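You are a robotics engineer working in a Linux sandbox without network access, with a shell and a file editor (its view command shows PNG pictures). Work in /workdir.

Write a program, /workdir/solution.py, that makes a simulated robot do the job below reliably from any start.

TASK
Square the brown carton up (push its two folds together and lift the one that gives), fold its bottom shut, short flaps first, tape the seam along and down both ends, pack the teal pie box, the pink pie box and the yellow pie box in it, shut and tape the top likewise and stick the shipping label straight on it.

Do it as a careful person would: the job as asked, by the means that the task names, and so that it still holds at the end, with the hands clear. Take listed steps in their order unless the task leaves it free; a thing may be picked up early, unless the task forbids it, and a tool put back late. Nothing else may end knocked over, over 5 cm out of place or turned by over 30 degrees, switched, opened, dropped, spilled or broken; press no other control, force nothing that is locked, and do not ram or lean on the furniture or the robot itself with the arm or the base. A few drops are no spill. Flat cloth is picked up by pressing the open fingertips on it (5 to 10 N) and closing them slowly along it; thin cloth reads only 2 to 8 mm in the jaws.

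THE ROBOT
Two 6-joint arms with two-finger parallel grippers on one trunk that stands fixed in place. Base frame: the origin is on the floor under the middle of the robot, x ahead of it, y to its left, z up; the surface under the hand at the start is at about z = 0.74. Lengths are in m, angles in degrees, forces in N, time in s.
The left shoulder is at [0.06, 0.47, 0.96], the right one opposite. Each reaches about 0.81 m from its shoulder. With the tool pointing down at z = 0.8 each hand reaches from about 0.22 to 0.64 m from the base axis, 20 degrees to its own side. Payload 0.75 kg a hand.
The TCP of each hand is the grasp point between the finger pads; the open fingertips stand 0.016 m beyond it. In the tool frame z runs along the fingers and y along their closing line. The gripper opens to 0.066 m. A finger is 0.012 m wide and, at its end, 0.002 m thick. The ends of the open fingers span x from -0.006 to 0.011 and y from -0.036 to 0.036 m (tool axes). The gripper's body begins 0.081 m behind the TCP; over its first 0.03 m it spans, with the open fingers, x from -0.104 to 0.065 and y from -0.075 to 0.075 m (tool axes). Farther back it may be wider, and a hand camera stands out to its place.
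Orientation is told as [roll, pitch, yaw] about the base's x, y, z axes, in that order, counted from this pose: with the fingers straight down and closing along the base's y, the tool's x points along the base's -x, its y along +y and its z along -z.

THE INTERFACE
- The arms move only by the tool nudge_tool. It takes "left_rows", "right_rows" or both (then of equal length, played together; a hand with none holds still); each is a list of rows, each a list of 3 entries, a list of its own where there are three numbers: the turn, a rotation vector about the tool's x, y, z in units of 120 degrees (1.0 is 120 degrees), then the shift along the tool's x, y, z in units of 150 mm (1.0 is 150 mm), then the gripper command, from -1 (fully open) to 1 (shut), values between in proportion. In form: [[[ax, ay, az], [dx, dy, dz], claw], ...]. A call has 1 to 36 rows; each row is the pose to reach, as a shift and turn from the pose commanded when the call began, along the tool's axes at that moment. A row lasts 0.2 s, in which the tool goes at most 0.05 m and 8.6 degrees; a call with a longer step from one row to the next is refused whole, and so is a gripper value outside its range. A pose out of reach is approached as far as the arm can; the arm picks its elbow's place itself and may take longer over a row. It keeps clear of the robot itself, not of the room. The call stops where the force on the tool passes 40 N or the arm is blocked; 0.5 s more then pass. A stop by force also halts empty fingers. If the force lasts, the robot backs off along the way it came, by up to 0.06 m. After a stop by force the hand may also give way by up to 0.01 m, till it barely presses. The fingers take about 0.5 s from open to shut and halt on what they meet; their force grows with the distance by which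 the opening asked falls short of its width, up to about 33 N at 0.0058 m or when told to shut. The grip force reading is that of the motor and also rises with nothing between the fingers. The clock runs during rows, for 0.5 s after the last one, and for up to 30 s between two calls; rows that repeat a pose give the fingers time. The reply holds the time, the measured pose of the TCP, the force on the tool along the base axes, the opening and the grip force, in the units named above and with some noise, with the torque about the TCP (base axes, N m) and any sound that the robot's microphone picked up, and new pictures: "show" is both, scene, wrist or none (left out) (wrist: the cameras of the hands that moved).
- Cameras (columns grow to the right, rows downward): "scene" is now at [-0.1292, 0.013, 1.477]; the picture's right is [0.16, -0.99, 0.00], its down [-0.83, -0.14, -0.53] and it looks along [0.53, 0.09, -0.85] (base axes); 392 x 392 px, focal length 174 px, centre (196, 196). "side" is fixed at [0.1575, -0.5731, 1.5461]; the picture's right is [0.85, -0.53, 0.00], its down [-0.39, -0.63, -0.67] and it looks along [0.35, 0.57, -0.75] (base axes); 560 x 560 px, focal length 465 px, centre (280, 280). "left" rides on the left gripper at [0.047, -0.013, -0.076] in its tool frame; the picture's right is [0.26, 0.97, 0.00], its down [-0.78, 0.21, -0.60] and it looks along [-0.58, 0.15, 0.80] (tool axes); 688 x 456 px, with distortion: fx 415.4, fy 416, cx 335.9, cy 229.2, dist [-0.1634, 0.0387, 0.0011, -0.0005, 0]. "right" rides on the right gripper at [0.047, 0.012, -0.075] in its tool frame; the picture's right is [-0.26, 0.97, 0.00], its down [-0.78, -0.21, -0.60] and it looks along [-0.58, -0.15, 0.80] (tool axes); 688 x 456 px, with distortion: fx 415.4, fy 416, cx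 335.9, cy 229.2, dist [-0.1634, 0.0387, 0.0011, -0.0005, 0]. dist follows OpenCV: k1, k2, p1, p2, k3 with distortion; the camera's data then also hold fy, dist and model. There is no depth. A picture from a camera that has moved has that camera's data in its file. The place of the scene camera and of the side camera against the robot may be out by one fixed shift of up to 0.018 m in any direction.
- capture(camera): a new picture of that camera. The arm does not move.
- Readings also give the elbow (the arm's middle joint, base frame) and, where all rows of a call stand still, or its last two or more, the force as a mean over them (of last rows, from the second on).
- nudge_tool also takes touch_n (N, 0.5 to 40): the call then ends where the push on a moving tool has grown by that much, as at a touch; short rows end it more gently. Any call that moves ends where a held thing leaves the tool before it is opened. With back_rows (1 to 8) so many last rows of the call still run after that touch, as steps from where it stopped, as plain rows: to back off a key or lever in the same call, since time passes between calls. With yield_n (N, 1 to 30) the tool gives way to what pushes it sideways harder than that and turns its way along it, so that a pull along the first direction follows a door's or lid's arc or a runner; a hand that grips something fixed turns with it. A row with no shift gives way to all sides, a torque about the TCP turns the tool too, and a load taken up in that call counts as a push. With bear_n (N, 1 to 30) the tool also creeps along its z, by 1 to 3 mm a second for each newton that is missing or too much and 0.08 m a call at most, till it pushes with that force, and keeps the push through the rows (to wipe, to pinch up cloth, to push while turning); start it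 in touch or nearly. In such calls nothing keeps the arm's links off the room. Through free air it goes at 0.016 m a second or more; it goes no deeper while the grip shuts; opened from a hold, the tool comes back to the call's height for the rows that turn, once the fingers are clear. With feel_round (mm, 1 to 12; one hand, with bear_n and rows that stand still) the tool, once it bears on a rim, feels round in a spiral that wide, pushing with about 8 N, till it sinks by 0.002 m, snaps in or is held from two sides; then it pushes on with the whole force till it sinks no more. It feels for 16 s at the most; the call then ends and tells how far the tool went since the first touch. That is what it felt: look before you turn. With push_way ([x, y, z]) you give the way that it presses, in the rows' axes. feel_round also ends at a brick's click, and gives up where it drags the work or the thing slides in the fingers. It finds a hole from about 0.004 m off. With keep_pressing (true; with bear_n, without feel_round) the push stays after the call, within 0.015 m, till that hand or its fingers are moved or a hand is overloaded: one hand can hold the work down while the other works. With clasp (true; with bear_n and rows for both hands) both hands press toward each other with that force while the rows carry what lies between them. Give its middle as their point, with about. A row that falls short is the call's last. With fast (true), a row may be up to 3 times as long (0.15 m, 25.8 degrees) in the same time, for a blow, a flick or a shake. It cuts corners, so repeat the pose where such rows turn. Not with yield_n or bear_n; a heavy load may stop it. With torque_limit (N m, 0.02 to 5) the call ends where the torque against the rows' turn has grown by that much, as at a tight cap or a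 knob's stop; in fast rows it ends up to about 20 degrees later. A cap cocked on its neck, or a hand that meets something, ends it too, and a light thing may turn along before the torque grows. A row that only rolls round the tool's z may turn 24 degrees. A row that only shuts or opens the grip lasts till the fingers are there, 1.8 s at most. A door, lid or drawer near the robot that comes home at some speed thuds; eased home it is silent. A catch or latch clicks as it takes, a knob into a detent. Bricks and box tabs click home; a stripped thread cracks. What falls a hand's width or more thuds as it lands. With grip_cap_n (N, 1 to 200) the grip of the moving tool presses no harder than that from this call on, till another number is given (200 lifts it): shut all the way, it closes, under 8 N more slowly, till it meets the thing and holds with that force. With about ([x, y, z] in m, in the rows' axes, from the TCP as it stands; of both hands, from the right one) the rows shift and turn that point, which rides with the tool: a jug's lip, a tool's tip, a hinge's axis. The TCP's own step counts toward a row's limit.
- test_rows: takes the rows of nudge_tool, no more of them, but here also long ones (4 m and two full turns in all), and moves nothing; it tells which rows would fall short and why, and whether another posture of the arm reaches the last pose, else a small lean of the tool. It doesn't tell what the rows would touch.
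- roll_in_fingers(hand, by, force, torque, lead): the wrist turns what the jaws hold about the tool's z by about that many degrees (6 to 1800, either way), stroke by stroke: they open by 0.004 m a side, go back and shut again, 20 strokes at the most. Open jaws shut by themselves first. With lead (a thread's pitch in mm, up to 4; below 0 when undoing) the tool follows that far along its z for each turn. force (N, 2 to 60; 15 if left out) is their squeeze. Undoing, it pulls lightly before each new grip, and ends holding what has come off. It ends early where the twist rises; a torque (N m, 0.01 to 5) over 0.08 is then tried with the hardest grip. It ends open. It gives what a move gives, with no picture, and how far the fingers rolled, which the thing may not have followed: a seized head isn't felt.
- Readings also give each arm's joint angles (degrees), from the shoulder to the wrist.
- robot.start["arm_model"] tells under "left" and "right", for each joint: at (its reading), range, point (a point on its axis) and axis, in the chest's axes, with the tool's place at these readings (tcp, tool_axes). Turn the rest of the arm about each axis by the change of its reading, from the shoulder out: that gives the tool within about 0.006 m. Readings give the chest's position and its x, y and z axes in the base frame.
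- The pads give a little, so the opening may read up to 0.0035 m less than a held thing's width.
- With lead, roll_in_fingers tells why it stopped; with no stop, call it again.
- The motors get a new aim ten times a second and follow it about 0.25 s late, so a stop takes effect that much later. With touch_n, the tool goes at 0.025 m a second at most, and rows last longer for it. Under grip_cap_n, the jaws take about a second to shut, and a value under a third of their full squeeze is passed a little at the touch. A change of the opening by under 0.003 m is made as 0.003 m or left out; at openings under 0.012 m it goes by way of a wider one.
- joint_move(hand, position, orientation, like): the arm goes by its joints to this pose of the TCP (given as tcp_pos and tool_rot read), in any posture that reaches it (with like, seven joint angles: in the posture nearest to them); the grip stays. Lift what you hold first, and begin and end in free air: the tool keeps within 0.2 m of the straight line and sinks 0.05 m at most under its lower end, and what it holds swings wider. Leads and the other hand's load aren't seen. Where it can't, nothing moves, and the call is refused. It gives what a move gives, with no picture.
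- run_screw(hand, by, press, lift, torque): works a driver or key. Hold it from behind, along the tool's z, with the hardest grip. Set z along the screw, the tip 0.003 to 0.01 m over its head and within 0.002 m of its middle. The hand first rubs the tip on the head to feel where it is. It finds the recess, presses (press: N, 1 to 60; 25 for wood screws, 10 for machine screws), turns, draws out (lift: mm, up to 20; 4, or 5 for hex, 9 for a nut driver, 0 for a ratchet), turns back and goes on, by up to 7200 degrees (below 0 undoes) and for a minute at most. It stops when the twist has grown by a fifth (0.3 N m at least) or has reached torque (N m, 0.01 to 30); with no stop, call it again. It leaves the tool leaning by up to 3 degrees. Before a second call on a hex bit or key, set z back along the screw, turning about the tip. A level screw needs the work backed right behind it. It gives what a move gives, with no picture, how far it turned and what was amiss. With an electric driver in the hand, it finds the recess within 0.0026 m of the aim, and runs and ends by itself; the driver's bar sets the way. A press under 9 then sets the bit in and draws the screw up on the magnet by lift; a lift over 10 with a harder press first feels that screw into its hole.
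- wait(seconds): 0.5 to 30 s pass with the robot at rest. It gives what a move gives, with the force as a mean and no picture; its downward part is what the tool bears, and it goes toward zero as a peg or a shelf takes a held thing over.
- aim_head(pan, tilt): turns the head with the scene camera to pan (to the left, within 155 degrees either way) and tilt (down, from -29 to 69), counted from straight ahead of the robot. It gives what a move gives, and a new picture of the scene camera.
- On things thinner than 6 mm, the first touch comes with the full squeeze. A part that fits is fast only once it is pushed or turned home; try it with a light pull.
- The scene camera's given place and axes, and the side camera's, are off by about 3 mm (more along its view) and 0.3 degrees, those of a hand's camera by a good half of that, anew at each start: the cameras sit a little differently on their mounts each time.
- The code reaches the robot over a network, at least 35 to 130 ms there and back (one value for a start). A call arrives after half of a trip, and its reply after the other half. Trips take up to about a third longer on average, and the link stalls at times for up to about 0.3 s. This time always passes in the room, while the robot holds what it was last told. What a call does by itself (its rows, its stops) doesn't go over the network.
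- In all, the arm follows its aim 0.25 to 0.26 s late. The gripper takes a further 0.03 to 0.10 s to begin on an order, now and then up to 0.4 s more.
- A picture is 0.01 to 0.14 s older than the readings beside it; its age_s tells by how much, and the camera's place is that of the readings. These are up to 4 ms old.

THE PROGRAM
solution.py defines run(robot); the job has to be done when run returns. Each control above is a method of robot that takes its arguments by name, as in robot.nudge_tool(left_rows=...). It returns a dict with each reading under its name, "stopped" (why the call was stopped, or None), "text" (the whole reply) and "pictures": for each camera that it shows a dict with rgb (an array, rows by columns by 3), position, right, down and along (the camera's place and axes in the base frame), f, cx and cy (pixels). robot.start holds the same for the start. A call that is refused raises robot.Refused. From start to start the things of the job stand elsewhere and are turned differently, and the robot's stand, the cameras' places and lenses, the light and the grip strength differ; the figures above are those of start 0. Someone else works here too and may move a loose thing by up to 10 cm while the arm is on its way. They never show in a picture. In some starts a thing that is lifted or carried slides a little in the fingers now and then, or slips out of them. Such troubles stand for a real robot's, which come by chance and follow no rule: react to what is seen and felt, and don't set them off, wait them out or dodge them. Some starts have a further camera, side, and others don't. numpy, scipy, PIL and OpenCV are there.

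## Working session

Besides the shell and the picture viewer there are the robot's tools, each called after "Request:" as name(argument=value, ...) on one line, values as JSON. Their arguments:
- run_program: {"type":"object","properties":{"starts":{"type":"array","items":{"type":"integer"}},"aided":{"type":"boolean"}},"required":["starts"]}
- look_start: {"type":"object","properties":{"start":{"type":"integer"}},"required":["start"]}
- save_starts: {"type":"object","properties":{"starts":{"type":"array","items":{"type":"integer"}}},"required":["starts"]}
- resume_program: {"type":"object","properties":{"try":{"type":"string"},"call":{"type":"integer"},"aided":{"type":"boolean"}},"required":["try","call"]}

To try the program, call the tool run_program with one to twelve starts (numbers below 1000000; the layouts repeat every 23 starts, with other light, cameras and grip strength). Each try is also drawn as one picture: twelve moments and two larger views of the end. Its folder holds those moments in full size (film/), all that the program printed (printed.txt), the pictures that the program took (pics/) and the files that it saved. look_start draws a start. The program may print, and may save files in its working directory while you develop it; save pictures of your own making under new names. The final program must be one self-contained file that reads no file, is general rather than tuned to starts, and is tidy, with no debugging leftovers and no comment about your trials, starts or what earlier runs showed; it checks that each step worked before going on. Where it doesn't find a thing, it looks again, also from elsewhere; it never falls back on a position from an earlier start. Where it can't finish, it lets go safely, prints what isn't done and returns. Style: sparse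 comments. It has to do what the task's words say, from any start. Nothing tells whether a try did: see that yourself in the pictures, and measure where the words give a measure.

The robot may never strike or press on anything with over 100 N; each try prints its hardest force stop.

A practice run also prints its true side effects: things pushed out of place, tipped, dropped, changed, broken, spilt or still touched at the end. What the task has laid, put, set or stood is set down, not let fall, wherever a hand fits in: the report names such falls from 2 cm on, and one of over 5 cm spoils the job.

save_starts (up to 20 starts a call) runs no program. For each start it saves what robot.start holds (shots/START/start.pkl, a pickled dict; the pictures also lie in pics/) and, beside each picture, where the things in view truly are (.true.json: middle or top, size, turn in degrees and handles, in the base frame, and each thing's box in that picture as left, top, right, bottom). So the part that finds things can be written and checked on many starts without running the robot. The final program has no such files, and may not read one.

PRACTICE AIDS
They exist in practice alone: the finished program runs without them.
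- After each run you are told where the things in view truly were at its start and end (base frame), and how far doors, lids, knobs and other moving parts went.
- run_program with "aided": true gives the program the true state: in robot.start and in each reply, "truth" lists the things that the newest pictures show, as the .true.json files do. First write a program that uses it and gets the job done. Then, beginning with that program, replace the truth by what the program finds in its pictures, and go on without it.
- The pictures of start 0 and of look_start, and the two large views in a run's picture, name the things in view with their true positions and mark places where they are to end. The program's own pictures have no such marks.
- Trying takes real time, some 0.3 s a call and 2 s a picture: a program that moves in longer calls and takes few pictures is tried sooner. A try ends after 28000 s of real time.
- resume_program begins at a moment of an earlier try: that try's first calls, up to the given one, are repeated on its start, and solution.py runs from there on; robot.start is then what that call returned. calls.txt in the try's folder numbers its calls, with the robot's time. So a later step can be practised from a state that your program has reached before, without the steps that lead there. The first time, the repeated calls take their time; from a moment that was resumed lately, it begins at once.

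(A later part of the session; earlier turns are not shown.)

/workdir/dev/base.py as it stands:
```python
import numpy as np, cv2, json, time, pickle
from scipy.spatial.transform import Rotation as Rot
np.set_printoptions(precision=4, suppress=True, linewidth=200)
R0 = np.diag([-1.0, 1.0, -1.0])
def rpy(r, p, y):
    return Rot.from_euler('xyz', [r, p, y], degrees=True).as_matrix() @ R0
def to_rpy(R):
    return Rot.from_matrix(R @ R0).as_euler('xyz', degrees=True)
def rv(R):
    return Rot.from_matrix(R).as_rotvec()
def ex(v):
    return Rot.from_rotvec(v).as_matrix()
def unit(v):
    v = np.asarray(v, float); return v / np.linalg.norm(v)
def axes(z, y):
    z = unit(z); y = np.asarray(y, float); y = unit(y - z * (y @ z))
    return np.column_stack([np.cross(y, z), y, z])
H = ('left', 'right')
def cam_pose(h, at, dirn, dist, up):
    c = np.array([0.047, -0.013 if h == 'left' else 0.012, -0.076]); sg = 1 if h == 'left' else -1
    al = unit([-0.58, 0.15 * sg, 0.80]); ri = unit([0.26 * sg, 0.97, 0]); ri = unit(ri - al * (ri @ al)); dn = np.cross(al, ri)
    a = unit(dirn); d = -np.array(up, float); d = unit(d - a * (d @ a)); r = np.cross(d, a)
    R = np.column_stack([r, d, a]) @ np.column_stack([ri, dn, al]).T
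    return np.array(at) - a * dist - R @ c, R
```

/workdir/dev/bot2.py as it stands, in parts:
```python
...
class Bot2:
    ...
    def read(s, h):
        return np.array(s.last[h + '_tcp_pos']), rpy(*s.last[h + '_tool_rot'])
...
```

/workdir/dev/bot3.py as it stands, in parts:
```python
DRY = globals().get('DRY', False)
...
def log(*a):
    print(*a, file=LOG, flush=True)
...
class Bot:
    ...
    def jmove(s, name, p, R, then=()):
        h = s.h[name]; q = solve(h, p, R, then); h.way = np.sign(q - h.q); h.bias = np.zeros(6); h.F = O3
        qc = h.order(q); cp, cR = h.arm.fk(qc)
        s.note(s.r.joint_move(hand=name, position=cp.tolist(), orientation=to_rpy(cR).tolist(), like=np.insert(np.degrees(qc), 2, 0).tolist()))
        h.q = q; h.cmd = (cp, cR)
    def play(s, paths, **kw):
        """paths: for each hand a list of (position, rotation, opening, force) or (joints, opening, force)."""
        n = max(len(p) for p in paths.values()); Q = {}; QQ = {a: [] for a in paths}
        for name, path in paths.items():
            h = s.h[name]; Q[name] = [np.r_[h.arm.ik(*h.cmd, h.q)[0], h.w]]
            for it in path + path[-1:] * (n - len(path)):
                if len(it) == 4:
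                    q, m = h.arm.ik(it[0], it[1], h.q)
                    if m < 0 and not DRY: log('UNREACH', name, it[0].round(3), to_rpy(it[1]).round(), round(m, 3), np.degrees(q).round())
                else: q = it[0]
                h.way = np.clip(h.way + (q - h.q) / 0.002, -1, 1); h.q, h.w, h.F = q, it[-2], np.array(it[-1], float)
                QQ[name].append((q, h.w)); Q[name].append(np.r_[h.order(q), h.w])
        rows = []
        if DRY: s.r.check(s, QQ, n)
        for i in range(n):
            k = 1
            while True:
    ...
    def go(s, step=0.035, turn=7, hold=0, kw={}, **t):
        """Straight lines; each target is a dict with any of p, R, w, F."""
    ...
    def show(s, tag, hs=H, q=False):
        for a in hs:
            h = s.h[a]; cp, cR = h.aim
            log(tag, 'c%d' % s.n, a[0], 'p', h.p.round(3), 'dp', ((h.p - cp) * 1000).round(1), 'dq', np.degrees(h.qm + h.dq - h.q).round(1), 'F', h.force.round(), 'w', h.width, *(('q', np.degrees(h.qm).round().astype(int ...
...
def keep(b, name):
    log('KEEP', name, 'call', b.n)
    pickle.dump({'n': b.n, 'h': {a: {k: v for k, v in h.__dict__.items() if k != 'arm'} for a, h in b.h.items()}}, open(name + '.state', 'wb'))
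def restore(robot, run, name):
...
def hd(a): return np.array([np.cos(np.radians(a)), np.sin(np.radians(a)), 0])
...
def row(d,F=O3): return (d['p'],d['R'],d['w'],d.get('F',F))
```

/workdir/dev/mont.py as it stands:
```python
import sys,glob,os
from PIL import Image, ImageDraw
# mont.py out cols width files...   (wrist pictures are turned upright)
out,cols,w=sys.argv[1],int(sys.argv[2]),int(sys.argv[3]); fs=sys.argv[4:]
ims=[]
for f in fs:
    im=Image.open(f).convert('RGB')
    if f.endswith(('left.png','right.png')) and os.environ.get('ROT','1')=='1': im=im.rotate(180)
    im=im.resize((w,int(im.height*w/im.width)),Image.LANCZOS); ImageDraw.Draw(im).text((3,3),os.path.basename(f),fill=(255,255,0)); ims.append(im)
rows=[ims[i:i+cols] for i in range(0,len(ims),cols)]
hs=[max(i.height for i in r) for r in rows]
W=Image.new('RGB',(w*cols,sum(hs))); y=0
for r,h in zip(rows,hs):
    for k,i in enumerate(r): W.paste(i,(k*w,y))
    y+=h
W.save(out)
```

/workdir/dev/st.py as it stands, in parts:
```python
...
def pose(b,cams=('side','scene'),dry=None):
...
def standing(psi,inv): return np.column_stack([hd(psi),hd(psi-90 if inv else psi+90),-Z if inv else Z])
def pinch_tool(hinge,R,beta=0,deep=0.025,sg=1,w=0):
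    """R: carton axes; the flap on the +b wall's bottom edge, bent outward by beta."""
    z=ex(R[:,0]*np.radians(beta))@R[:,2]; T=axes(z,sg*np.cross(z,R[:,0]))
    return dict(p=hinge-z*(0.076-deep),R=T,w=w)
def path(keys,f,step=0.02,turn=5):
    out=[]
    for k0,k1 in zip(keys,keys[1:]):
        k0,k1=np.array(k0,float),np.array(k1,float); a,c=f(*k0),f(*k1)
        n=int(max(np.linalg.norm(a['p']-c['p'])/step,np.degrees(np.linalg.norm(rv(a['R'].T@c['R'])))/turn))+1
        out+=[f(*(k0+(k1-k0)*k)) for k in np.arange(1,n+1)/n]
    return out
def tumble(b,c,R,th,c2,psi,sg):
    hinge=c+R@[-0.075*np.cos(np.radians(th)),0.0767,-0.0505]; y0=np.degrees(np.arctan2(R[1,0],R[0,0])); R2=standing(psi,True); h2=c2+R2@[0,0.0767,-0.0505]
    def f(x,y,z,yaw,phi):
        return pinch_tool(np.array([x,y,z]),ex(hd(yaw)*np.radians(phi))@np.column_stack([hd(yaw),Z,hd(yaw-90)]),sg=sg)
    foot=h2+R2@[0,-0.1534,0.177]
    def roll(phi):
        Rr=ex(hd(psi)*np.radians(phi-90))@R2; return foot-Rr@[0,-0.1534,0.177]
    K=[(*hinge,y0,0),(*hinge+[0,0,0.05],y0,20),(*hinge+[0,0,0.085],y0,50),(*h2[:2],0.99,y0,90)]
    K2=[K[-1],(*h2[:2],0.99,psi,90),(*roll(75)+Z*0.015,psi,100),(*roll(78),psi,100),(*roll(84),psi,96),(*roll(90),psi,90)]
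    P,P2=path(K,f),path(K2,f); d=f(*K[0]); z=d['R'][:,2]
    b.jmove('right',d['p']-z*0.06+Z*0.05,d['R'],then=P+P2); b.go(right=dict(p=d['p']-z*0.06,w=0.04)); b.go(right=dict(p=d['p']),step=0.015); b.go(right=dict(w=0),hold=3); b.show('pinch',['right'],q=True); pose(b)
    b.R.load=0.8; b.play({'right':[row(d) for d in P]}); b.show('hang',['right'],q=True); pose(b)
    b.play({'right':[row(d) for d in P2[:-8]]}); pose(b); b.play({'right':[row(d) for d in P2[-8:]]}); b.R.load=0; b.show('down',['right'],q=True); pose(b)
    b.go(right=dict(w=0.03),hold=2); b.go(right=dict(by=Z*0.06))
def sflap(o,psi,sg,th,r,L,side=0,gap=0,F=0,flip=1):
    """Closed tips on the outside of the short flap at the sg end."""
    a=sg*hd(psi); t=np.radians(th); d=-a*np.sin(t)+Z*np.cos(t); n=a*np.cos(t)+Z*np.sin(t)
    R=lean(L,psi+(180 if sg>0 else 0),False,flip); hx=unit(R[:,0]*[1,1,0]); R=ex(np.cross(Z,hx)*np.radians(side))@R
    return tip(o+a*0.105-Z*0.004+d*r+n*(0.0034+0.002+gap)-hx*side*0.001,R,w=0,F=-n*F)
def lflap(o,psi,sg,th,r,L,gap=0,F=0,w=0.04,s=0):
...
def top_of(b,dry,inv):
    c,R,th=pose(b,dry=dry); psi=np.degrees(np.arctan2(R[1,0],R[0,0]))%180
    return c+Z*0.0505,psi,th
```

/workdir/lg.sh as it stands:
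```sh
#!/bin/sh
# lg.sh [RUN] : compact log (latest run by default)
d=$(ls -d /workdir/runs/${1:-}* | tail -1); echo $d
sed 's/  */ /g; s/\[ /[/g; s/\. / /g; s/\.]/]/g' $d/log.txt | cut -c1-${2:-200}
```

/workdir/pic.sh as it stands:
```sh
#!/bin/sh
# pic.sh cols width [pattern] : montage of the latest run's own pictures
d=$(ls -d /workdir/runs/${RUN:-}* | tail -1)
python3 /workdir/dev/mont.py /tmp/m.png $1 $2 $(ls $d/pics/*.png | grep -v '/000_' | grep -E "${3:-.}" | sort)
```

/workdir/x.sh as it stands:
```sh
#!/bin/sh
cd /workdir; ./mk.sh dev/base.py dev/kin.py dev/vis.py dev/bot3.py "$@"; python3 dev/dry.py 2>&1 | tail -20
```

View /tmp/m.png

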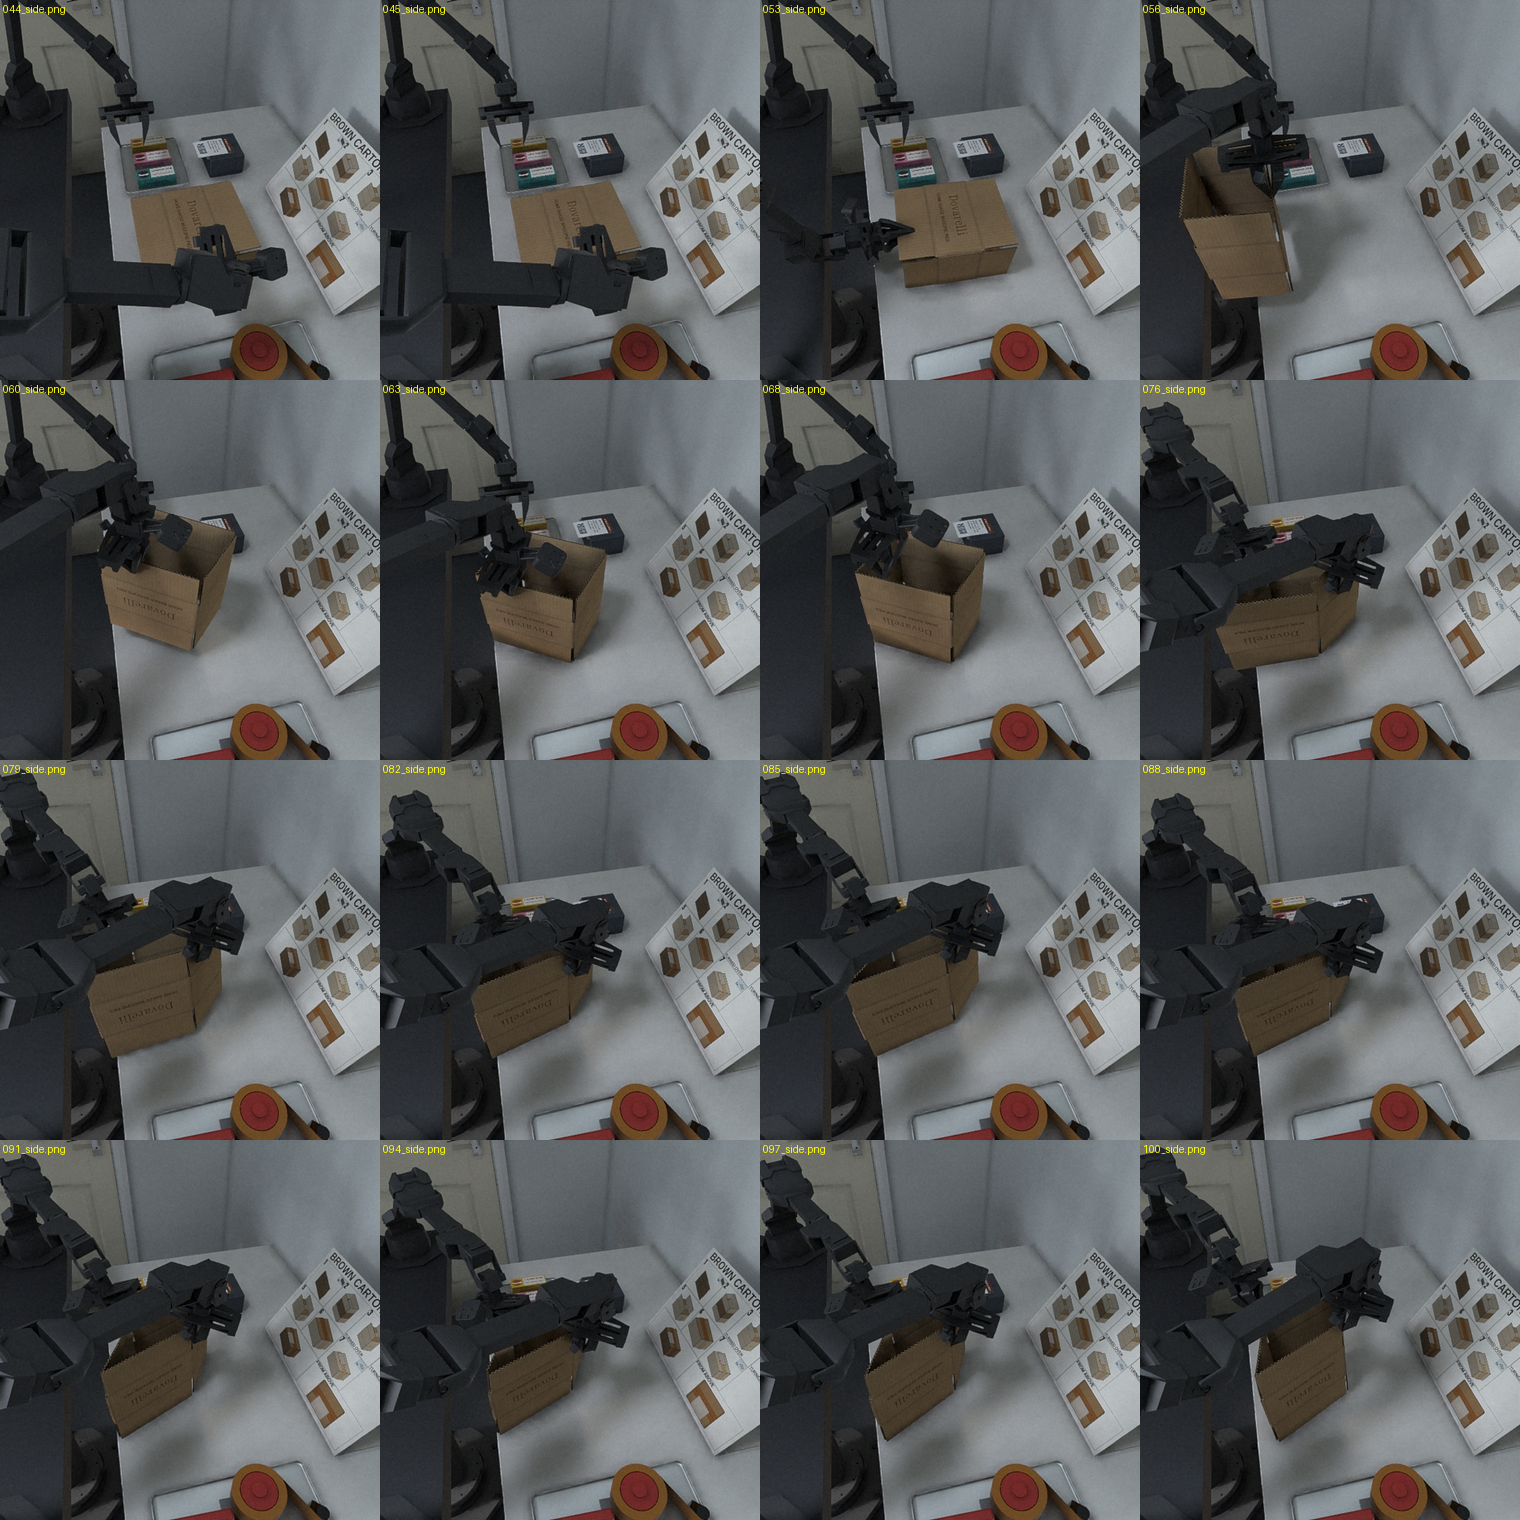

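```bash
cd /workdir
python3 - <<'E'
s=open('dev/st.py').read()
i=s.index('def tumble'); j=s.index('def sflap')
s=s[:i]+'''def tumble(b,c,R,th,c2,psi,sg,lam=25):
    hinge=c+R@[-0.075*np.cos(np.radians(th)),0.0767,-0.0505]+R[:,0]*0.075*np.cos(np.radians(th)); y0=np.degrees(np.arctan2(R[1,0],R[0,0])); R2=standing(psi,True); h2=c2+R2@[0,0.0767,-0.0505]
    def f(x,y,z,yaw,phi):
        d=pinch_tool(np.array([x,y,z]),ex(hd(yaw)*np.radians(phi))@np.column_stack([hd(yaw),Z,hd(yaw-90)]),sg=sg,deep=0.02)
        z=d['R'][:,2]; d['R']=axes(z+hd(yaw)*np.tan(np.radians(lam)),d['R'][:,1]); return d
    foot=h2+R2@[0,-0.1534,0.177]
    def roll(phi):
        Rr=ex(hd(psi)*np.radians(phi-90))@R2; return foot-Rr@[0,-0.1534,0.177]
    K=[(*hinge,y0,0),(*hinge+[0.01,0,0.04],y0,20),(*hinge+[0.04,0.0,0.06],y0+10,50),(*h2[:2],0.95,psi-20,90)]
    K2=[K[-1],(*h2[:2],0.94,psi,92),(*h2[:2],0.917,psi,90)]
    P,P2=path(K,f),path(K2,f); d=f(*K[0]); z=d['R'][:,2]
    b.jmove('right',d['p']-z*0.07+Z*0.08,d['R'],then=P+P2); b.go(right=dict(p=d['p']-z*0.06,w=0.04)); b.go(right=dict(p=d['p']),step=0.015); b.go(right=dict(w=0),hold=3); b.show('pinch',['right'],q=True); pose(b,('side',))
    b.R.load=0.8; b.play({'right':[row(d) for d in P]}); b.show('hang',['right'],q=True); pose(b,('side',))
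    b.play({'right':[row(d) for d in P2]}); b.R.load=0; b.show('down',['right'],q=True)
'''+s[j:]
s=s.replace("def sflap(o,psi,sg,th,r,L,side=0,gap=0,F=0,flip=1):","def sflap(o,psi,sg,th,r,L,side=0,gap=0,F=0,flip=1,off=0):").replace("-hx*side*0.001,R","+hx*off,R")
open('dev/st.py','w').write(s)
E
cat > dev/e22.py <<'E'
def run(robot):
    b = restore(robot,27,'sq')
    c,R,th=pose(b,dry=(np.array([0.47,-0.168,0.818]),np.column_stack([hd(90),Z,hd(0)]),81))
    b.go(right=dict(by=[-0.03,-0.07,0.08])); c2=np.array([0.39,-0.128,0.8665])
    tumble(b,c,R,th,c2,148,-1)
    o,psi,th=top_of(b,(c2,standing(148,True),81),True); keep(b,'inv')
    o=o-hd(psi)*0.075*np.cos(np.radians(th))
    f=lambda t,gap=0,F=0: sflap(o,psi,1,t,np.interp(t,[0,40,100,135],[0.066,0.066,0.04,0.032]),np.interp(t,[0,60,130],[35,28,16]),10,gap,F,1,np.interp(t,[50,120],[0.03,-0.01]))
    d=f(0,0.03); b.jmove('left',d['p']+Z*0.06,d['R'],then=[f(t) for t in range(0,150,20)])
    b.go(left=f(0,0.03)); b.show('at',q=True); t0=0
    for top in (30,60,90,115,135,150):
        b.play({'left':[row(f(t,0,1)) for t in np.arange(t0,top+1,5.0)]}); b.show(str(top)); pose(b,('side',)); t0=top
        if top>=90:
            t0=0.35*top; b.play({'left':[row(f(t,0,0)) for t in np.arange(top,t0-1,-8.0)]}); pose(b,('side',))
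    keep(b,'short')
E
./x.sh dev/st.py dev/e22.py; cat /tmp/dry/log.txt | cut -c1-200 | head -8
```

```text
JUMP 9 7 [array([ 40.,  -5., 124., -16.,   5., -49.])]
run:tumble(b,c,R,th,c2,148,-1) tumble:b.R.load=0.8; b.play({'right':[row(d)  {'rsing': 0.097}
run:tumble(b,c,R,th,c2,148,-1) tumble:b.play({'right':[row(d) for d in P2]}) {'rstraight': -0.0}
run:b.play({'left':[row(f(t,0,1)) for t in {'arms': 0.009}
run:b.play({'left':[row(f(t,0,1)) for t in {'arms': 0.01}
run:b.play({'left':[row(f(t,0,1)) for t in {'arms': -0.005}
run:t0=0.35*top; b.play({'left':[row(f(t,0 {'arms': -0.005}
run:b.play({'left':[row(f(t,0,1)) for t in {'arms': -0.005}
run:t0=0.35*top; b.play({'left':[row(f(t,0 {'arms': -0.004}
run:b.play({'left':[row(f(t,0,1)) for t in {'arms': -0.005}
run:t0=0.35*top; b.play({'left':[row(f(t,0 {'arms': -0.005}
run:b.play({'left':[row(f(t,0,1)) for t in {'arms': -0.005}
run:t0=0.35*top; b.play({'left':[row(f(t,0 {'arms': -0.004}
pinch c40 r p [ 0.364 -0.168  0.895] dp [0. 0. 0.] dq [ 0.  0. -0.  0.  0.  0.] F [-0.  0. -1.] w 0.0661 q [  60   29  141 -143   82   87]
JUMP 9 7 [array([ 40.,  -5., 124., -16.,   5., -49.])]
hang c41 r p [ 0.431 -0.063  1.006] dp [0. 0. 0.] dq [ 0.  0. -0.  0.  0.  0.] F [-0.  0. -1.] w 0.0661 q [ 38  42  39  27  98 -83]
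down c42 r p [ 0.431 -0.063  0.973] dp [0. 0. 0.] dq [-0.  0. -0.  0.  0.  0.] F [-0.  0. -1.] w 0.0661 q [ 39  55  21  27 110 -99]
KEEP inv call 42
at c44 l p [ 0.29  -0.027  0.993] dp [-0. -0.  0.] dq [ 0.  0. -0. -0.  0.  0.] F [-0. -1.  0.] w 0.0661 q [ 71  18  87 -20  42 -39]
at c44 r p [ 0.431 -0.063  0.973] dp [0. 0. 0.] dq [-0.  0. -0.  0.  0.  0.] F [-0.  0. -1.] w 0.0661 q [ 39  55  21  27 110 -99]
30 c45 l p [ 0.345 -0.061  0.987] dp [ 0. -0.  0.] dq [ 0.  0. -0.  0.  0.  0.] F [-0. -1.  0.] w 0.0661
```

```bash
cd /workdir; python3 - <<'E'
s=open('dev/st.py').read()
s=s.replace("(*hinge+[0.04,0.0,0.06],y0+10,50),(*h2[:2],0.95,psi-20,90)","(*hinge+[0.03,0.0,0.06],y0,50),(*h2[:2],0.945,psi,90)").replace("K2=[K[-1],(*h2[:2],0.94,psi,92),","K2=[K[-1],(*h2[:2],0.93,psi,92),").replace("lam=25","lam=16")
open('dev/st.py','w').write(s)
s=open('dev/e22.py').read()
s=s.replace("[0.39,-0.128,0.8665]","[0.405,-0.125,0.8665]").replace("148","90").replace("    o,psi,th=top_of","    b.go(right=dict(w=0.012),hold=1); b.go(right=dict(by=[0,-0.05,0])); b.go(right=dict(w=0),hold=2)\n    o,psi,th=top_of")
s=s.replace("10,gap,F,1,np.interp(t,[50,120],[0.03,-0.01]))","10,gap,F,-1,np.interp(t,[50,120],[-0.03,-0.015]))")
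open('dev/e22.py','w').write(s)
E
./x.sh dev/st.py dev/e22.py; cat /tmp/dry/log.txt | cut -c1-200 | head -8
```

```text
run:b.play({'left':[row(f(t,0,1)) for t in {'arms': 0.011}
run:b.play({'left':[row(f(t,0,1)) for t in {'arms': 0.011}
run:t0=0.35*top; b.play({'left':[row(f(t,0 {'arms': 0.011}
run:b.play({'left':[row(f(t,0,1)) for t in {'arms': 0.011}
run:t0=0.35*top; b.play({'left':[row(f(t,0 {'arms': 0.013}
run:b.play({'left':[row(f(t,0,1)) for t in {'arms': 0.013}
run:t0=0.35*top; b.play({'left':[row(f(t,0 {'arms': 0.013}
run:b.play({'left':[row(f(t,0,1)) for t in {'arms': 0.013}
run:t0=0.35*top; b.play({'left':[row(f(t,0 {'arms': 0.015}
pinch c40 r p [ 0.364 -0.168  0.895] dp [-0. -0.  0.] dq [ 0.  0. -0.  0.  0.  0.] F [-0.  0. -1.] w 0.0661 q [  65   30  137 -128   82   83]
hang c41 r p [ 0.482 -0.125  1.001] dp [ 0.  0. -0.] dq [ 0.  0. -0.  0.  0. -0.] F [-0.  0. -1.] w 0.0661 q [ 34  32  55  15  83 -54]
down c42 r p [ 0.482 -0.125  0.973] dp [-0. -0.  0.] dq [ 0. -0. -0. -0.  0. -0.] F [-0.  0. -1.] w 0.0661 q [ 34  32  61  15  78 -55]
KEEP inv call 45
at c47 l p [0.433 0.013 0.993] dp [0. 0. 0.] dq [ 0. -0.  0.  0.  0.  0.] F [-0. -1.  0.] w 0.0661 q [45 27 72 23 50 31]
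at c47 r p [ 0.482 -0.175  0.973] dp [-0. -0.  0.] dq [-0. -0. -0.  0.  0.  0.] F [-0.  0. -1.] w 0.0661 q [ 29  26  71  16  75 -61]
30 c48 l p [ 0.432 -0.051  0.987] dp [0. 0. 0.] dq [-0. -0.  0.  0. -0.  0.] F [-0. -1.  0.] w 0.0661
30 c48 r p [ 0.482 -0.175  0.973] dp [-0. -0.  0.] dq [-0. -0. -0.  0.  0.  0.] F [-0.  0. -1.] w 0.0661
```

Request:
resume_program(try="027_start22", call=35, aided=true)

```text
start 22: the program ran to its end; ended at 118 s after 38 calls; force stops 0; side effects: order carton left bottom is still touched; order carton back bottom is still touched; picture: runs/031_start22/film.png
truly, at the start (base frame, m): brown carton middle [0.465, -0.065, 0.742], turned -90.0 degrees; pie box middle [0.43, 0.125, 0.762], turned 0.0 degrees; brown carton inside top [0.42, -0.065, 0.818], turned -90.0 degrees; pie box middle [0.43, 0.205, 0.762], turned 0.0 degrees; pie box middle [0.43, 0.285, 0.762], turned 0.0 degrees; shipping label middle [0.62, 0.16, 0.815], turned -90.0 degrees; order tray middle [0.43, 0.205, 0.745], turned -90.0 degrees; brown carton left bottom flap middle [0.38, -0.035, 0.748], turned to 0.0 degrees (shut 90.0, open 0.0); brown carton front bottom flap middle [0.376, -0.065, 0.742], turned to 0.0 degrees (shut 90.0, open 0.0); brown carton back bottom flap middle [0.376, -0.215, 0.751], turned to 0.0 degrees (shut 90.0, open 0.0); brown carton left wall middle [0.465, -0.035, 0.748], turned to 2.0 degrees (shut 90.0, open 0.0); brown carton right bottom flap middle [0.38, -0.245, 0.744], turned to -0.0 degrees (shut 90.0, open 0.0); brown carton back wall middle [0.465, -0.215, 0.751], turned to 178.0 degrees (shut 90.0, open 0.0); brown carton right wall middle [0.465, -0.245, 0.744], turned to 2.0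 degrees (shut 90.0, open 0.0); label feeder middle [0.646, 0.16, 0.777], turned -90.0 degrees; brown carton left top flap middle [0.55, -0.035, 0.748], turned to 0.0 degrees (shut 90.0, open 0.0)
truly, at the end (base frame, m): brown carton middle [0.438, -0.161, 0.808], turned -90.0 degrees; pie box middle [0.43, 0.125, 0.762], turned 0.0 degrees; brown carton inside top [0.446, -0.161, 0.896], turned -90.0 degrees; pie box middle [0.43, 0.205, 0.762], turned 0.0 degrees; pie box middle [0.43, 0.285, 0.762], turned 0.0 degrees; shipping label middle [0.62, 0.16, 0.815], turned -90.0 degrees; brown carton back bottom flap middle [0.483, -0.191, 0.998], turned to -51.5 degrees (shut 90.0, open 0.0); brown carton left bottom flap middle [0.413, -0.07, 0.919], turned to 1.6 degrees (shut 90.0, open 0.0); brown carton back wall middle [0.526, -0.191, 0.93], turned to 101.7 degrees (shut 90.0, open 0.0); brown carton left wall middle [0.482, -0.069, 0.869], turned to 78.3 degrees (shut 90.0, open 0.0); brown carton right bottom flap middle [0.413, -0.282, 0.918], turned to 1.2 degrees (shut 90.0, open 0.0); brown carton right wall middle [0.482, -0.283, 0.869], turned to 78.3 degrees (shut 90.0, open 0.0); brown carton back top flap middle [0.598, -0.191, 0.878], turned to 0.0 degrees (shut 90.0, open 0.0); brown carton left top flap middle [0.551, -0.068, 0.82], turned to -1.4 degrees (shut 90.0, open 0.0); brown carton front bottom flap middle [0.366, -0.161, 0.86], turned to 0.0 degrees (shut 90.0, open 0.0); brown carton right top flap middle [0.551, -0.282, 0.819], turned to 1.4 degrees (shut 90.0, open 0.0)
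truly, parts that move: brown carton left bottom flap turns from 90 (shut) to 0 (open) degrees: 0 at the start, 0 to 7.9 on the way, 1.6 at the end; brown carton front bottom flap turns from 90 (shut) to 0 (open) degrees: 0 at the start, 0 to 0 on the way, 0 at the end; brown carton back bottom flap turns from 90 (shut) to 0 (open) degrees: 0 at the start, -51.6 to 0 on the way, -51.5 at the end; brown carton left wall turns from 90 (shut) to 0 (open) degrees: 2 at the start, 2 to 97.4 on the way, 78.3 at the end; brown carton right bottom flap turns from 90 (shut) to 0 (open) degrees: -0 at the start, -0 to 1.2 on the way, 1.2 at the end; brown carton back wall turns from 90 (shut) to 0 (open) degrees: 178 at the start, 82.6 to 178 on the way, 101.7 at the end; brown carton right wall turns from 90 (shut) to 0 (open) degrees: 2 at the start, 2 to 97.4 on the way, 78.3 at the end; brown carton left top flap turns from 90 (shut) to 0 (open) degrees: 0 at the start, -2 to 0.5 on the way, -1.4 at the end
```

```bash
cd /workdir; ./lg.sh; ./pic.sh 4 300 side
```

```text
/workdir/runs/031_start22
 pose [0.4701 -0.1675 0.8178] a [-0.01 1 0 ] c [1 0.01 0 ] th 81.0 res 0.0024 
pinch c42 r p [0.364 -0.169 0.893] dp [0.4 -0.2 -1.5] dq [-0 0.3 -0.1 0.2 -0 -0.3] F [-2 -4 5] w 0.0023 q [65 31 137 -130 82 83]
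 pose [0.4701 -0.1674 0.8177] a [-0.01 1 0 ] c [1 0.01 -0 ] th 81.0 res 0.0026 
hang c44 r p [0.485 -0.125 1.023] dp [3.7 0.2 21.8] dq [-0.1 -1.7 -0.9 -0.2 -0.6 -1.7] F [-5 -5 12] w 0.0032 q [34 31 54 14 83 -55]
 pose [0.4731 -0.1412 0.878 ] a [-0.01 1 -0 ] c [0.7 0.01 -0.72] th 93.0 res 0.0022 bbf=-35
down c46 r p [0.481 -0.115 1.022] dp [-0.7 10.1 48.5] dq [0.7 -3.7 -2 0.7 -0.4 -1 ] F [7 7 28] w 0.0029 q [35 29 59 15 78 -56]
 pose [0.4691 -0.163 0.8761] a [0.04 1 -0 ] c [0.69 -0.03 -0.73] th 72.0 res 0.0028 bbf=-35
KEEP inv call 51
UNREACH left [0.5017 -0.0375 1.0623] [-35 -10 -2] -0.8324245764813887
UNREACH left [0.494 -0.03 1.027] [-35 -10 -2] -0.014 [43 57 11 20 82 40]
UNREACH left [0.502 -0.038 1.002] [-35 -10 -2] -0.069 [43 59 11 20 79 39]
at c53 l p [0.499 -0.037 1.003] dp [-1.5 -1 1.1] dq [0.2 -1.5 2.9 -0 -1.4 -0.1] F [-4 5 0] w 0.0 q [44 58 14 20 76 38]
at c53 r p [0.486 -0.178 0.986] dp [4.2 -3.4 12.9] dq [-0.5 -1.3 -0.3 -0.3 -0.3 -0.3] F [8 2 9] w 0.0038 q [29 25 71 15 75 -61]
UNREACH left [0.501 -0.067 1.002] [-35 -10 -2] -0.706 [45 60 11 19 78 41]
UNREACH left [0.5 -0.073 1.003] [-34 -10 -2] -0.886 [46 60 11 18 78 42]
UNREACH left [0.5 -0.079 1.002] [-34 -10 -2] -1.064 [46 60 11 18 78 42]
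UNREACH left [0.5 -0.085 1.002] [-33 -10 -2] -1.239 [47 60 11 17 79 43]
UNREACH left [0.5 -0.091 1.001] [-33 -10 -2] -1.408 [47 60 11 16 79 43]
UNREACH left [0.499 -0.097 0.999] [-32 -10 -2] -1.573 [48 60 11 16 79 44]
UNREACH left [0.499 -0.102 0.997] [-32 -10 -2] -1.731 [48 61 11 15 79 44]
30 c54 l p [0.471 -0.063 0.979] dp [3.5 2.9 -2.1] dq [-0.3 -2.5 5.4 -0.1 -2.7 -0.7] F [-4 7 -1] w 0.0
30 c54 r p [0.487 -0.18 0.986] dp [5.2 -5.3 12.7] dq [-0.7 -1.2 -0.3 -0.3 -0.2 -0.5] F [6 1 8] w 0.0038
 pose [0.4699 -0.1642 0.8763] a [0.04 1 -0 ] c [0.68 -0.03 -0.73] th 71.0 res 0.0032 bbf=-35 lbf=3
UNREACH left [0.499 -0.102 0.997] [-32 -10 -2] -1.731 [48 61 11 15 79 44]
UNREACH left [0.499 -0.107 0.994] [-31 -10 -2] -1.882 [49 61 11 14 79 45]
UNREACH left [0.499 -0.112 0.991] [-30 -10 -2] -2.024 [49 61 11 14 79 45]
UNREACH left [0.498 -0.115 0.986] [-30 -10 -2] -2.102 [50 62 11 13 79 45]
UNREACH left [0.498 -0.118 0.981] [-29 -10 -2] -2.166 [50 62 11 13 79 46]
UNREACH left [0.497 -0.12 0.976] [-29 -10 -2] -2.191 [50 62 11 12 79 46]
UNREACH left [0.496 -0.121 0.971] [-28 -10 -2] -2.204 [51 63 11 12 79 46]
60 c56 l p [0.474 -0.062 0.956] dp [17.2 12.1 3.2] dq [-1.6 -1.1 1.8 -0.4 -1.1 -0.3] F [0 6 4] w 0.0
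60 c56 r p [0.489 -0.185 0.985] dp [7.6 -10.4 11.6] dq [-1.3 -1.3 -0 -0.3 -0.2 -0.7] F [4 -1 6] w 0.0038
 pose [0.4716 -0.1668 0.8761] a [0.04 1 -0 ] c [0.67 -0.02 -0.74] th 69.0 res 0.0029 bbf=-34 lbf=3
UNREACH left [0.496 -0.121 0.971] [-28 -10 -2] -2.204 [51 63 11 12 79 46]
UNREACH left [0.495 -0.122 0.966] [-27 -10 -2] -2.233 [51 63 11 11 79 47]
UNREACH left [0.494 -0.123 0.961] [-26 -10 -2] -2.25 [51 63 11 10 79 47]
UNREACH left [0.493 -0.123 0.956] [-25 -10 -2] -2.257 [51 64 11 10 80 47]
UNREACH left [0.492 -0.122 0.952] [-25 -10 -2] -2.256 [52 64 11 9 80 47]
UNREACH left [0.491 -0.121 0.947] [-24 -10 -2] -2.247 [52 64 11 8 80 48]
UNREACH left [0.49 -0.12 0.943] [-23 -10 -2] -2.232 [52 65 11 8 81 48]
90 c58 l p [0.464 -0.06 0.924] dp [13.2 11.2 -4.1] dq [-1.3 -3.3 7.2 -0.6 -3.7 -0.4] F [7 -4 3] w 0.0
90 c58 r p [0.489 -0.187 0.984] dp [7.7 -12 10.6] dq [-1.3 -1.3 0 -0.7 -0.1 -1 ] F [3 -2 6] w 0.0041
 pose [0.4754 -0.1712 0.8738] a [-0.06 1 -0 ] c [0.72 0.04 -0.7 ] th 69.0 res 0.0031 bbf=-38 ftf=8
UNREACH left [0.49 -0.12 0.943] [-23 -10 -2] -2.232 [52 65 11 8 81 48]
UNREACH left [0.491 -0.122 0.95 ] [-24 -10 -2] -2.253 [52 64 11 9 80 48]
UNREACH left [0.493 -0.123 0.957] [-26 -10 -2] -2.257 [51 64 11 10 79 47]
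UNREACH left [0.495 -0.123 0.965] [-27 -10 -2] -2.237 [51 63 11 11 79 47]
UNREACH left [0.496 -0.121 0.973] [-28 -10 -2] -2.201 [50 63 11 12 79 46]
UNREACH left [0.498 -0.118 0.981] [-29 -10 -2] -2.166 [50 62 11 13 79 46]
UNREACH left [0.499 -0.114 0.989] [-30 -10 -2] -2.057 [49 61 11 14 79 45]
UNREACH left [0.499 -0.106 0.995] [-31 -10 -2] -1.852 [49 61 11 15 79 45]
 pose [0.4733 -0.1699 0.8741] a [-0.06 1 -0 ] c [0.72 0.05 -0.69] th 71.0 res 0.003 bbf=-39
UNREACH left [0.499 -0.104 0.996] [-31 -10 -2] -1.777 [49 61 11 15 79 44]
UNREACH left [0.499 -0.109 0.993] [-31 -10 -2] -1.925 [49 61 11 14 79 45]
UNREACH left [0.499 -0.113 0.99 ] [-30 -10 -2] -2.049 [49 61 11 14 79 45]
UNREACH left [0.498 -0.116 0.985] [-30 -10 -2] -2.122 [50 62 11 13 79 45]
UNREACH left [0.498 -0.119 0.979] [-29 -10 -2] -2.175 [50 62 11 13 79 46]
UNREACH left [0.497 -0.121 0.974] [-28 -10 -2] -2.197 [50 63 11 12 79 46]
UNREACH left [0.496 -0.122 0.969] [-28 -10 -2] -2.214 [51 63 11 11 79 46]
UNREACH left [0.495 -0.123 0.964] [-27 -10 -2] -2.239 [51 63 11 11 79 47]
UNREACH left [0.493 -0.123 0.959] [-26 -10 -2] -2.253 [51 64 11 10 79 47]
UNREACH left [0.492 -0.123 0.955] [-25 -10 -2] -2.258 [51 64 11 9 80 47]
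UNREACH left [0.491 -0.122 0.95 ] [-24 -10 -2] -2.254 [52 64 11 9 80 48]
UNREACH left [0.49 -0.121 0.946] [-23 -10 -2] -2.243 [52 64 11 8 80 48]
UNREACH left [0.489 -0.12 0.942] [-23 -10 -2] -2.226 [52 65 11 7 81 48]
UNREACH left [0.488 -0.118 0.939] [-22 -10 -2] -2.204 [52 65 11 7 81 48]
UNREACH left [0.487 -0.116 0.936] [-21 -10 -2] -2.186 [52 65 11 6 82 48]
UNREACH left [0.486 -0.115 0.933] [-20 -10 -2] -2.182 [52 65 11 5 82 49]
UNREACH left [0.485 -0.113 0.93 ] [-19 -10 -2] -2.174 [53 65 11 5 82 49]
115 c62 l p [0.458 -0.058 0.918] dp [10.2 6.5 3.2] dq [-0.9 -2.2 3.8 -0.3 -2.2 0.7] F [-0 3 4] w 0.0
115 c62 r p [0.484 -0.181 0.984] dp [2.8 -6.3 10.9] dq [-0.6 -1.4 0.2 -0.4 -0 -1.6] F [-3 -4 5] w 0.0032
 pose [0.4719 -0.1698 0.8731] a [-0.08 1 -0.01] c [0.74 0.05 -0.67] th 73.0 res 0.003 bbf=-43 ftf=8 lbf=4
UNREACH left [0.484 -0.112 0.928] [-19 -10 -2] -2.167 [53 65 11 4 83 49]
UNREACH left [0.486 -0.115 0.932] [-20 -10 -2] -2.181 [52 65 11 5 82 49]
UNREACH left [0.488 -0.117 0.937] [-21 -10 -2] -2.191 [52 65 11 6 81 48]
UNREACH left [0.489 -0.12 0.943] [-23 -10 -2] -2.228 [52 65 11 7 81 48]
UNREACH left [0.491 -0.122 0.949] [-24 -10 -2] -2.251 [52 64 11 8 80 48]
UNREACH left [0.493 -0.123 0.956] [-25 -10 -2] -2.257 [51 64 11 10 80 47]
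UNREACH left [0.494 -0.123 0.964] [-27 -10 -2] -2.241 [51 63 11 11 79 47]
UNREACH left [0.496 -0.121 0.972] [-28 -10 -2] -2.203 [50 63 11 12 79 46]
UNREACH left [0.498 -0.119 0.98 ] [-29 -10 -2] -2.172 [50 62 11 13 79 46]
UNREACH left [0.498 -0.114 0.988] [-30 -10 -2] -2.072 [50 61 11 13 79 45]
 pose [0.473 -0.1698 0.874 ] a [-0.01 1 0 ] c [0.73 0.01 -0.68] th 72.0 res 0.0024 bbf=-43
UNREACH left [0.499 -0.112 0.991] [-30 -10 -2] -2.028 [49 61 11 14 79 45]
UNREACH left [0.498 -0.116 0.986] [-30 -10 -2] -2.105 [50 62 11 13 79 45]
UNREACH left [0.498 -0.118 0.981] [-29 -10 -2] -2.167 [50 62 11 13 79 46]
UNREACH left [0.497 -0.12 0.976] [-29 -10 -2] -2.192 [50 62 11 12 79 46]
UNREACH left [0.496 -0.122 0.97 ] [-28 -10 -2] -2.206 [51 63 11 12 79 46]
UNREACH left [0.495 -0.122 0.965] [-27 -10 -2] -2.234 [51 63 11 11 79 47]
UNREACH left [0.494 -0.123 0.961] [-26 -10 -2] -2.25 [51 63 11 10 79 47]
UNREACH left [0.493 -0.123 0.956] [-25 -10 -2] -2.257 [51 64 11 10 80 47]
UNREACH left [0.492 -0.122 0.951] [-25 -10 -2] -2.256 [52 64 11 9 80 47]
UNREACH left [0.491 -0.121 0.947] [-24 -10 -2] -2.246 [52 64 11 8 80 48]
UNREACH left [0.489 -0.12 0.943] [-23 -10 -2] -2.231 [52 65 11 8 81 48]
UNREACH left [0.488 -0.118 0.94 ] [-22 -10 -2] -2.21 [52 65 11 7 81 48]
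UNREACH left [0.487 -0.116 0.936] [-21 -10 -2] -2.186 [52 65 11 6 81 48]
UNREACH left [0.486 -0.115 0.933] [-20 -10 -2] -2.183 [52 65 11 6 82 49]
UNREACH left [0.485 -0.114 0.93 ] [-19 -10 -2] -2.176 [53 65 11 5 82 49]
UNREACH left [0.484 -0.112 0.928] [-19 -10 -2] -2.167 [53 65 11 4 83 49]
UNREACH left [0.483 -0.11 0.925] [-18 -10 -2] -2.155 [53 66 11 4 83 49]
UNREACH left [0.483 -0.108 0.923] [-17 -10 -2] -2.166 [53 66 11 3 84 49]
UNREACH left [0.484 -0.106 0.921] [-16 -10 -2] -2.171 [53 66 11 3 84 49]
UNREACH left [0.484 -0.104 0.92 ] [-16 -10 -2] -2.092 [53 66 11 3 84 49]
135 c66 l p [0.452 -0.055 0.917] dp [4.3 1.5 10.9] dq [-0.4 -0.8 -0.2 -0 -0.1 0.6] F [-1 2 11] w 0.0
135 c66 r p [0.482 -0.178 0.984] dp [0.2 -2.7 11.2] dq [-0.1 -1.4 0.2 -0.4 0 -1.6] F [-1 -3 0] w 0.0026
 pose [0.4722 -0.1683 0.8724] a [-0.04 1 -0.01] c [0.76 0.03 -0.65] th 74.0 res 0.0028 bbf=-46 ftf=8 lbf=8
UNREACH left [0.484 -0.104 0.92 ] [-16 -10 -2] -2.095 [53 66 11 3 84 49]
UNREACH left [0.483 -0.107 0.923] [-17 -10 -2] -2.169 [53 66 11 3 84 49]
UNREACH left [0.484 -0.111 0.926] [-18 -10 -2] -2.157 [53 66 11 4 83 49]
UNREACH left [0.485 -0.113 0.93 ] [-19 -10 -2] -2.175 [53 65 11 5 82 49]
UNREACH left [0.487 -0.116 0.935] [-21 -10 -2] -2.185 [52 65 11 6 82 48]
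UNREACH left [0.489 -0.118 0.94 ] [-22 -10 -2] -2.211 [52 65 11 7 81 48]
UNREACH left [0.49 -0.121 0.946] [-23 -10 -2] -2.242 [52 64 11 8 80 48]
UNREACH left [0.492 -0.122 0.952] [-25 -10 -2] -2.257 [52 64 11 9 80 47]
UNREACH left [0.494 -0.123 0.96 ] [-26 -10 -2] -2.252 [51 64 11 10 79 47]
UNREACH left [0.495 -0.122 0.968] [-27 -10 -2] -2.223 [51 63 11 11 79 46]
UNREACH left [0.497 -0.12 0.976] [-29 -10 -2] -2.191 [50 62 11 12 79 46]
UNREACH left [0.498 -0.117 0.984] [-30 -10 -2] -2.129 [50 62 11 13 79 46]
 pose [0.4754 -0.1721 0.8736] a [-0.01 1 0 ] c [0.74 0.01 -0.67] th 73.0 res 0.0034 bbf=-44
UNREACH left [0.498 -0.117 0.984] [-29 -10 -2] -2.132 [50 62 11 13 79 46]
UNREACH left [0.498 -0.119 0.979] [-29 -10 -2] -2.179 [50 62 11 12 79 46]
UNREACH left [0.497 -0.121 0.974] [-28 -10 -2] -2.199 [50 63 11 12 79 46]
UNREACH left [0.496 -0.122 0.968] [-28 -10 -2] -2.218 [51 63 11 11 79 46]
UNREACH left [0.494 -0.123 0.963] [-27 -10 -2] -2.242 [51 63 11 11 79 47]
UNREACH left [0.493 -0.123 0.959] [-26 -10 -2] -2.254 [51 64 11 10 79 47]
UNREACH left [0.492 -0.123 0.954] [-25 -10 -2] -2.258 [51 64 11 9 80 47]
UNREACH left [0.491 -0.122 0.95 ] [-24 -10 -2] -2.253 [52 64 11 9 80 48]
UNREACH left [0.49 -0.121 0.946] [-23 -10 -2] -2.241 [52 64 11 8 80 48]
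UNREACH left [0.489 -0.119 0.942] [-22 -10 -2] -2.223 [52 65 11 7 81 48]
UNREACH left [0.488 -0.117 0.938] [-22 -10 -2] -2.2 [52 65 11 7 81 48]
UNREACH left [0.487 -0.116 0.935] [-21 -10 -2] -2.186 [52 65 11 6 82 48]
UNREACH left [0.486 -0.115 0.932] [-20 -10 -2] -2.181 [52 65 11 5 82 49]
UNREACH left [0.485 -0.113 0.929] [-19 -10 -2] -2.173 [53 65 11 5 83 49]
UNREACH left [0.484 -0.111 0.927] [-18 -10 -2] -2.162 [53 65 11 4 83 49]
UNREACH left [0.483 -0.109 0.924] [-17 -10 -2] -2.16 [53 66 11 4 84 49]
UNREACH left [0.483 -0.107 0.922] [-16 -10 -2] -2.17 [53 66 11 3 84 49]
UNREACH left [0.484 -0.105 0.921] [-16 -10 -2] -2.139 [53 66 11 3 84 49]
UNREACH left [0.484 -0.103 0.919] [-16 -10 -2] -2.066 [53 66 11 3 84 49]
UNREACH left [0.484 -0.101 0.917] [-16 -10 -2] -1.999 [53 66 11 3 84 49]
UNREACH left [0.484 -0.099 0.915] [-16 -10 -2] -1.929 [53 66 11 3 84 49]
150 c70 l p [0.459 -0.052 0.905] dp [8.8 4 2.4] dq [-0.8 -0 -0.2 -0.1 -0.5 0.4] F [2 1 4] w 0.0
150 c70 r p [0.481 -0.177 0.983] dp [-0.4 -1.6 9.9] dq [-0 -1.2 0.1 -0.2 0.1 -1.1] F [-0 -0 -0] w 0.0026
 pose [0.4797 -0.1689 0.8699] a [-0.02 1 -0.01] c [0.82 0.01 -0.57] th 76.0 res 0.0026 bbf=-52 ftf=6 lbf=6
UNREACH left [0.484 -0.098 0.914] [-16 -10 -2] -1.889 [52 66 11 3 84 49]
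UNREACH left [0.484 -0.101 0.917] [-16 -10 -2] -2.003 [53 66 11 3 84 49]
UNREACH left [0.484 -0.104 0.92 ] [-16 -10 -2] -2.111 [53 66 11 3 84 49]
UNREACH left [0.483 -0.108 0.923] [-17 -10 -2] -2.167 [53 66 11 3 84 49]
UNREACH left [0.484 -0.111 0.926] [-18 -10 -2] -2.16 [53 65 11 4 83 49]
UNREACH left [0.485 -0.114 0.931] [-19 -10 -2] -2.177 [53 65 11 5 82 49]
UNREACH left [0.487 -0.116 0.935] [-21 -10 -2] -2.186 [52 65 11 6 82 48]
UNREACH left [0.489 -0.119 0.94 ] [-22 -10 -2] -2.215 [52 65 11 7 81 48]
UNREACH left [0.49 -0.121 0.947] [-24 -10 -2] -2.244 [52 64 11 8 80 48]
UNREACH left [0.492 -0.123 0.953] [-25 -10 -2] -2.258 [51 64 11 9 80 47]
UNREACH left [0.494 -0.123 0.961] [-26 -10 -2] -2.25 [51 63 11 10 79 47]
UNREACH left [0.496 -0.122 0.969] [-28 -10 -2] -2.217 [51 63 11 11 79 46]
UNREACH left [0.497 -0.12 0.977] [-29 -10 -2] -2.187 [50 62 11 12 79 46]
 pose [0.482 -0.1759 0.869 ] a [-0 1 0] c [0.81 0 -0.58] th 78.0 res 0.0022 bbf=-52
KEEP short call 73
```

```bash
cd /workdir; python3 - <<'E'
s=open('dev/st.py').read()
i=s.index("    foot=h2+R2"); j=s.index("    P,P2=path(K,f)")
s=s[:i]+'''    up=lambda t: 0.757+0.156*np.cos(np.radians(t))+0.177*np.sin(np.radians(t))
    K=[(*hinge,y0,0),(*hinge+Z*0.02,y0,0)]+[(*(hinge+(h2-hinge)*(t/90)**2)[:2],up(t),y0+(psi-y0)*t/90,t) for t in range(15,91,15)]
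    K2=[K[-1],(*h2[:2],0.927,psi,92),(*h2[:2],0.917,psi,90)]
'''+s[j:]
s=s.replace("    c,R,th=pose(b,dry=dry); psi","    c,R,th=pose(b,dry=dry); assert abs(R[2,2])>0.99; psi")
open('dev/st.py','w').write(s)
s=open('dev/bot3.py').read()
s=s.replace("if m < 0 and not DRY: log('UNREACH'","if m < -0.3 and not DRY: raise RuntimeError(('UNREACH', name, it[0], m))\n                    if m < 0 and not DRY: log('UNREACH'")
open('dev/bot3.py','w').write(s)
E
sed -i 's/| cut -c1/| awk '"'"'!\/^UNREACH\/ || n++<2'"'"' | cut -c1/' lg.sh; ./x.sh dev/st.py dev/e22.py | grep -v "'arms': 0.01"
```

```text
(no output)
```

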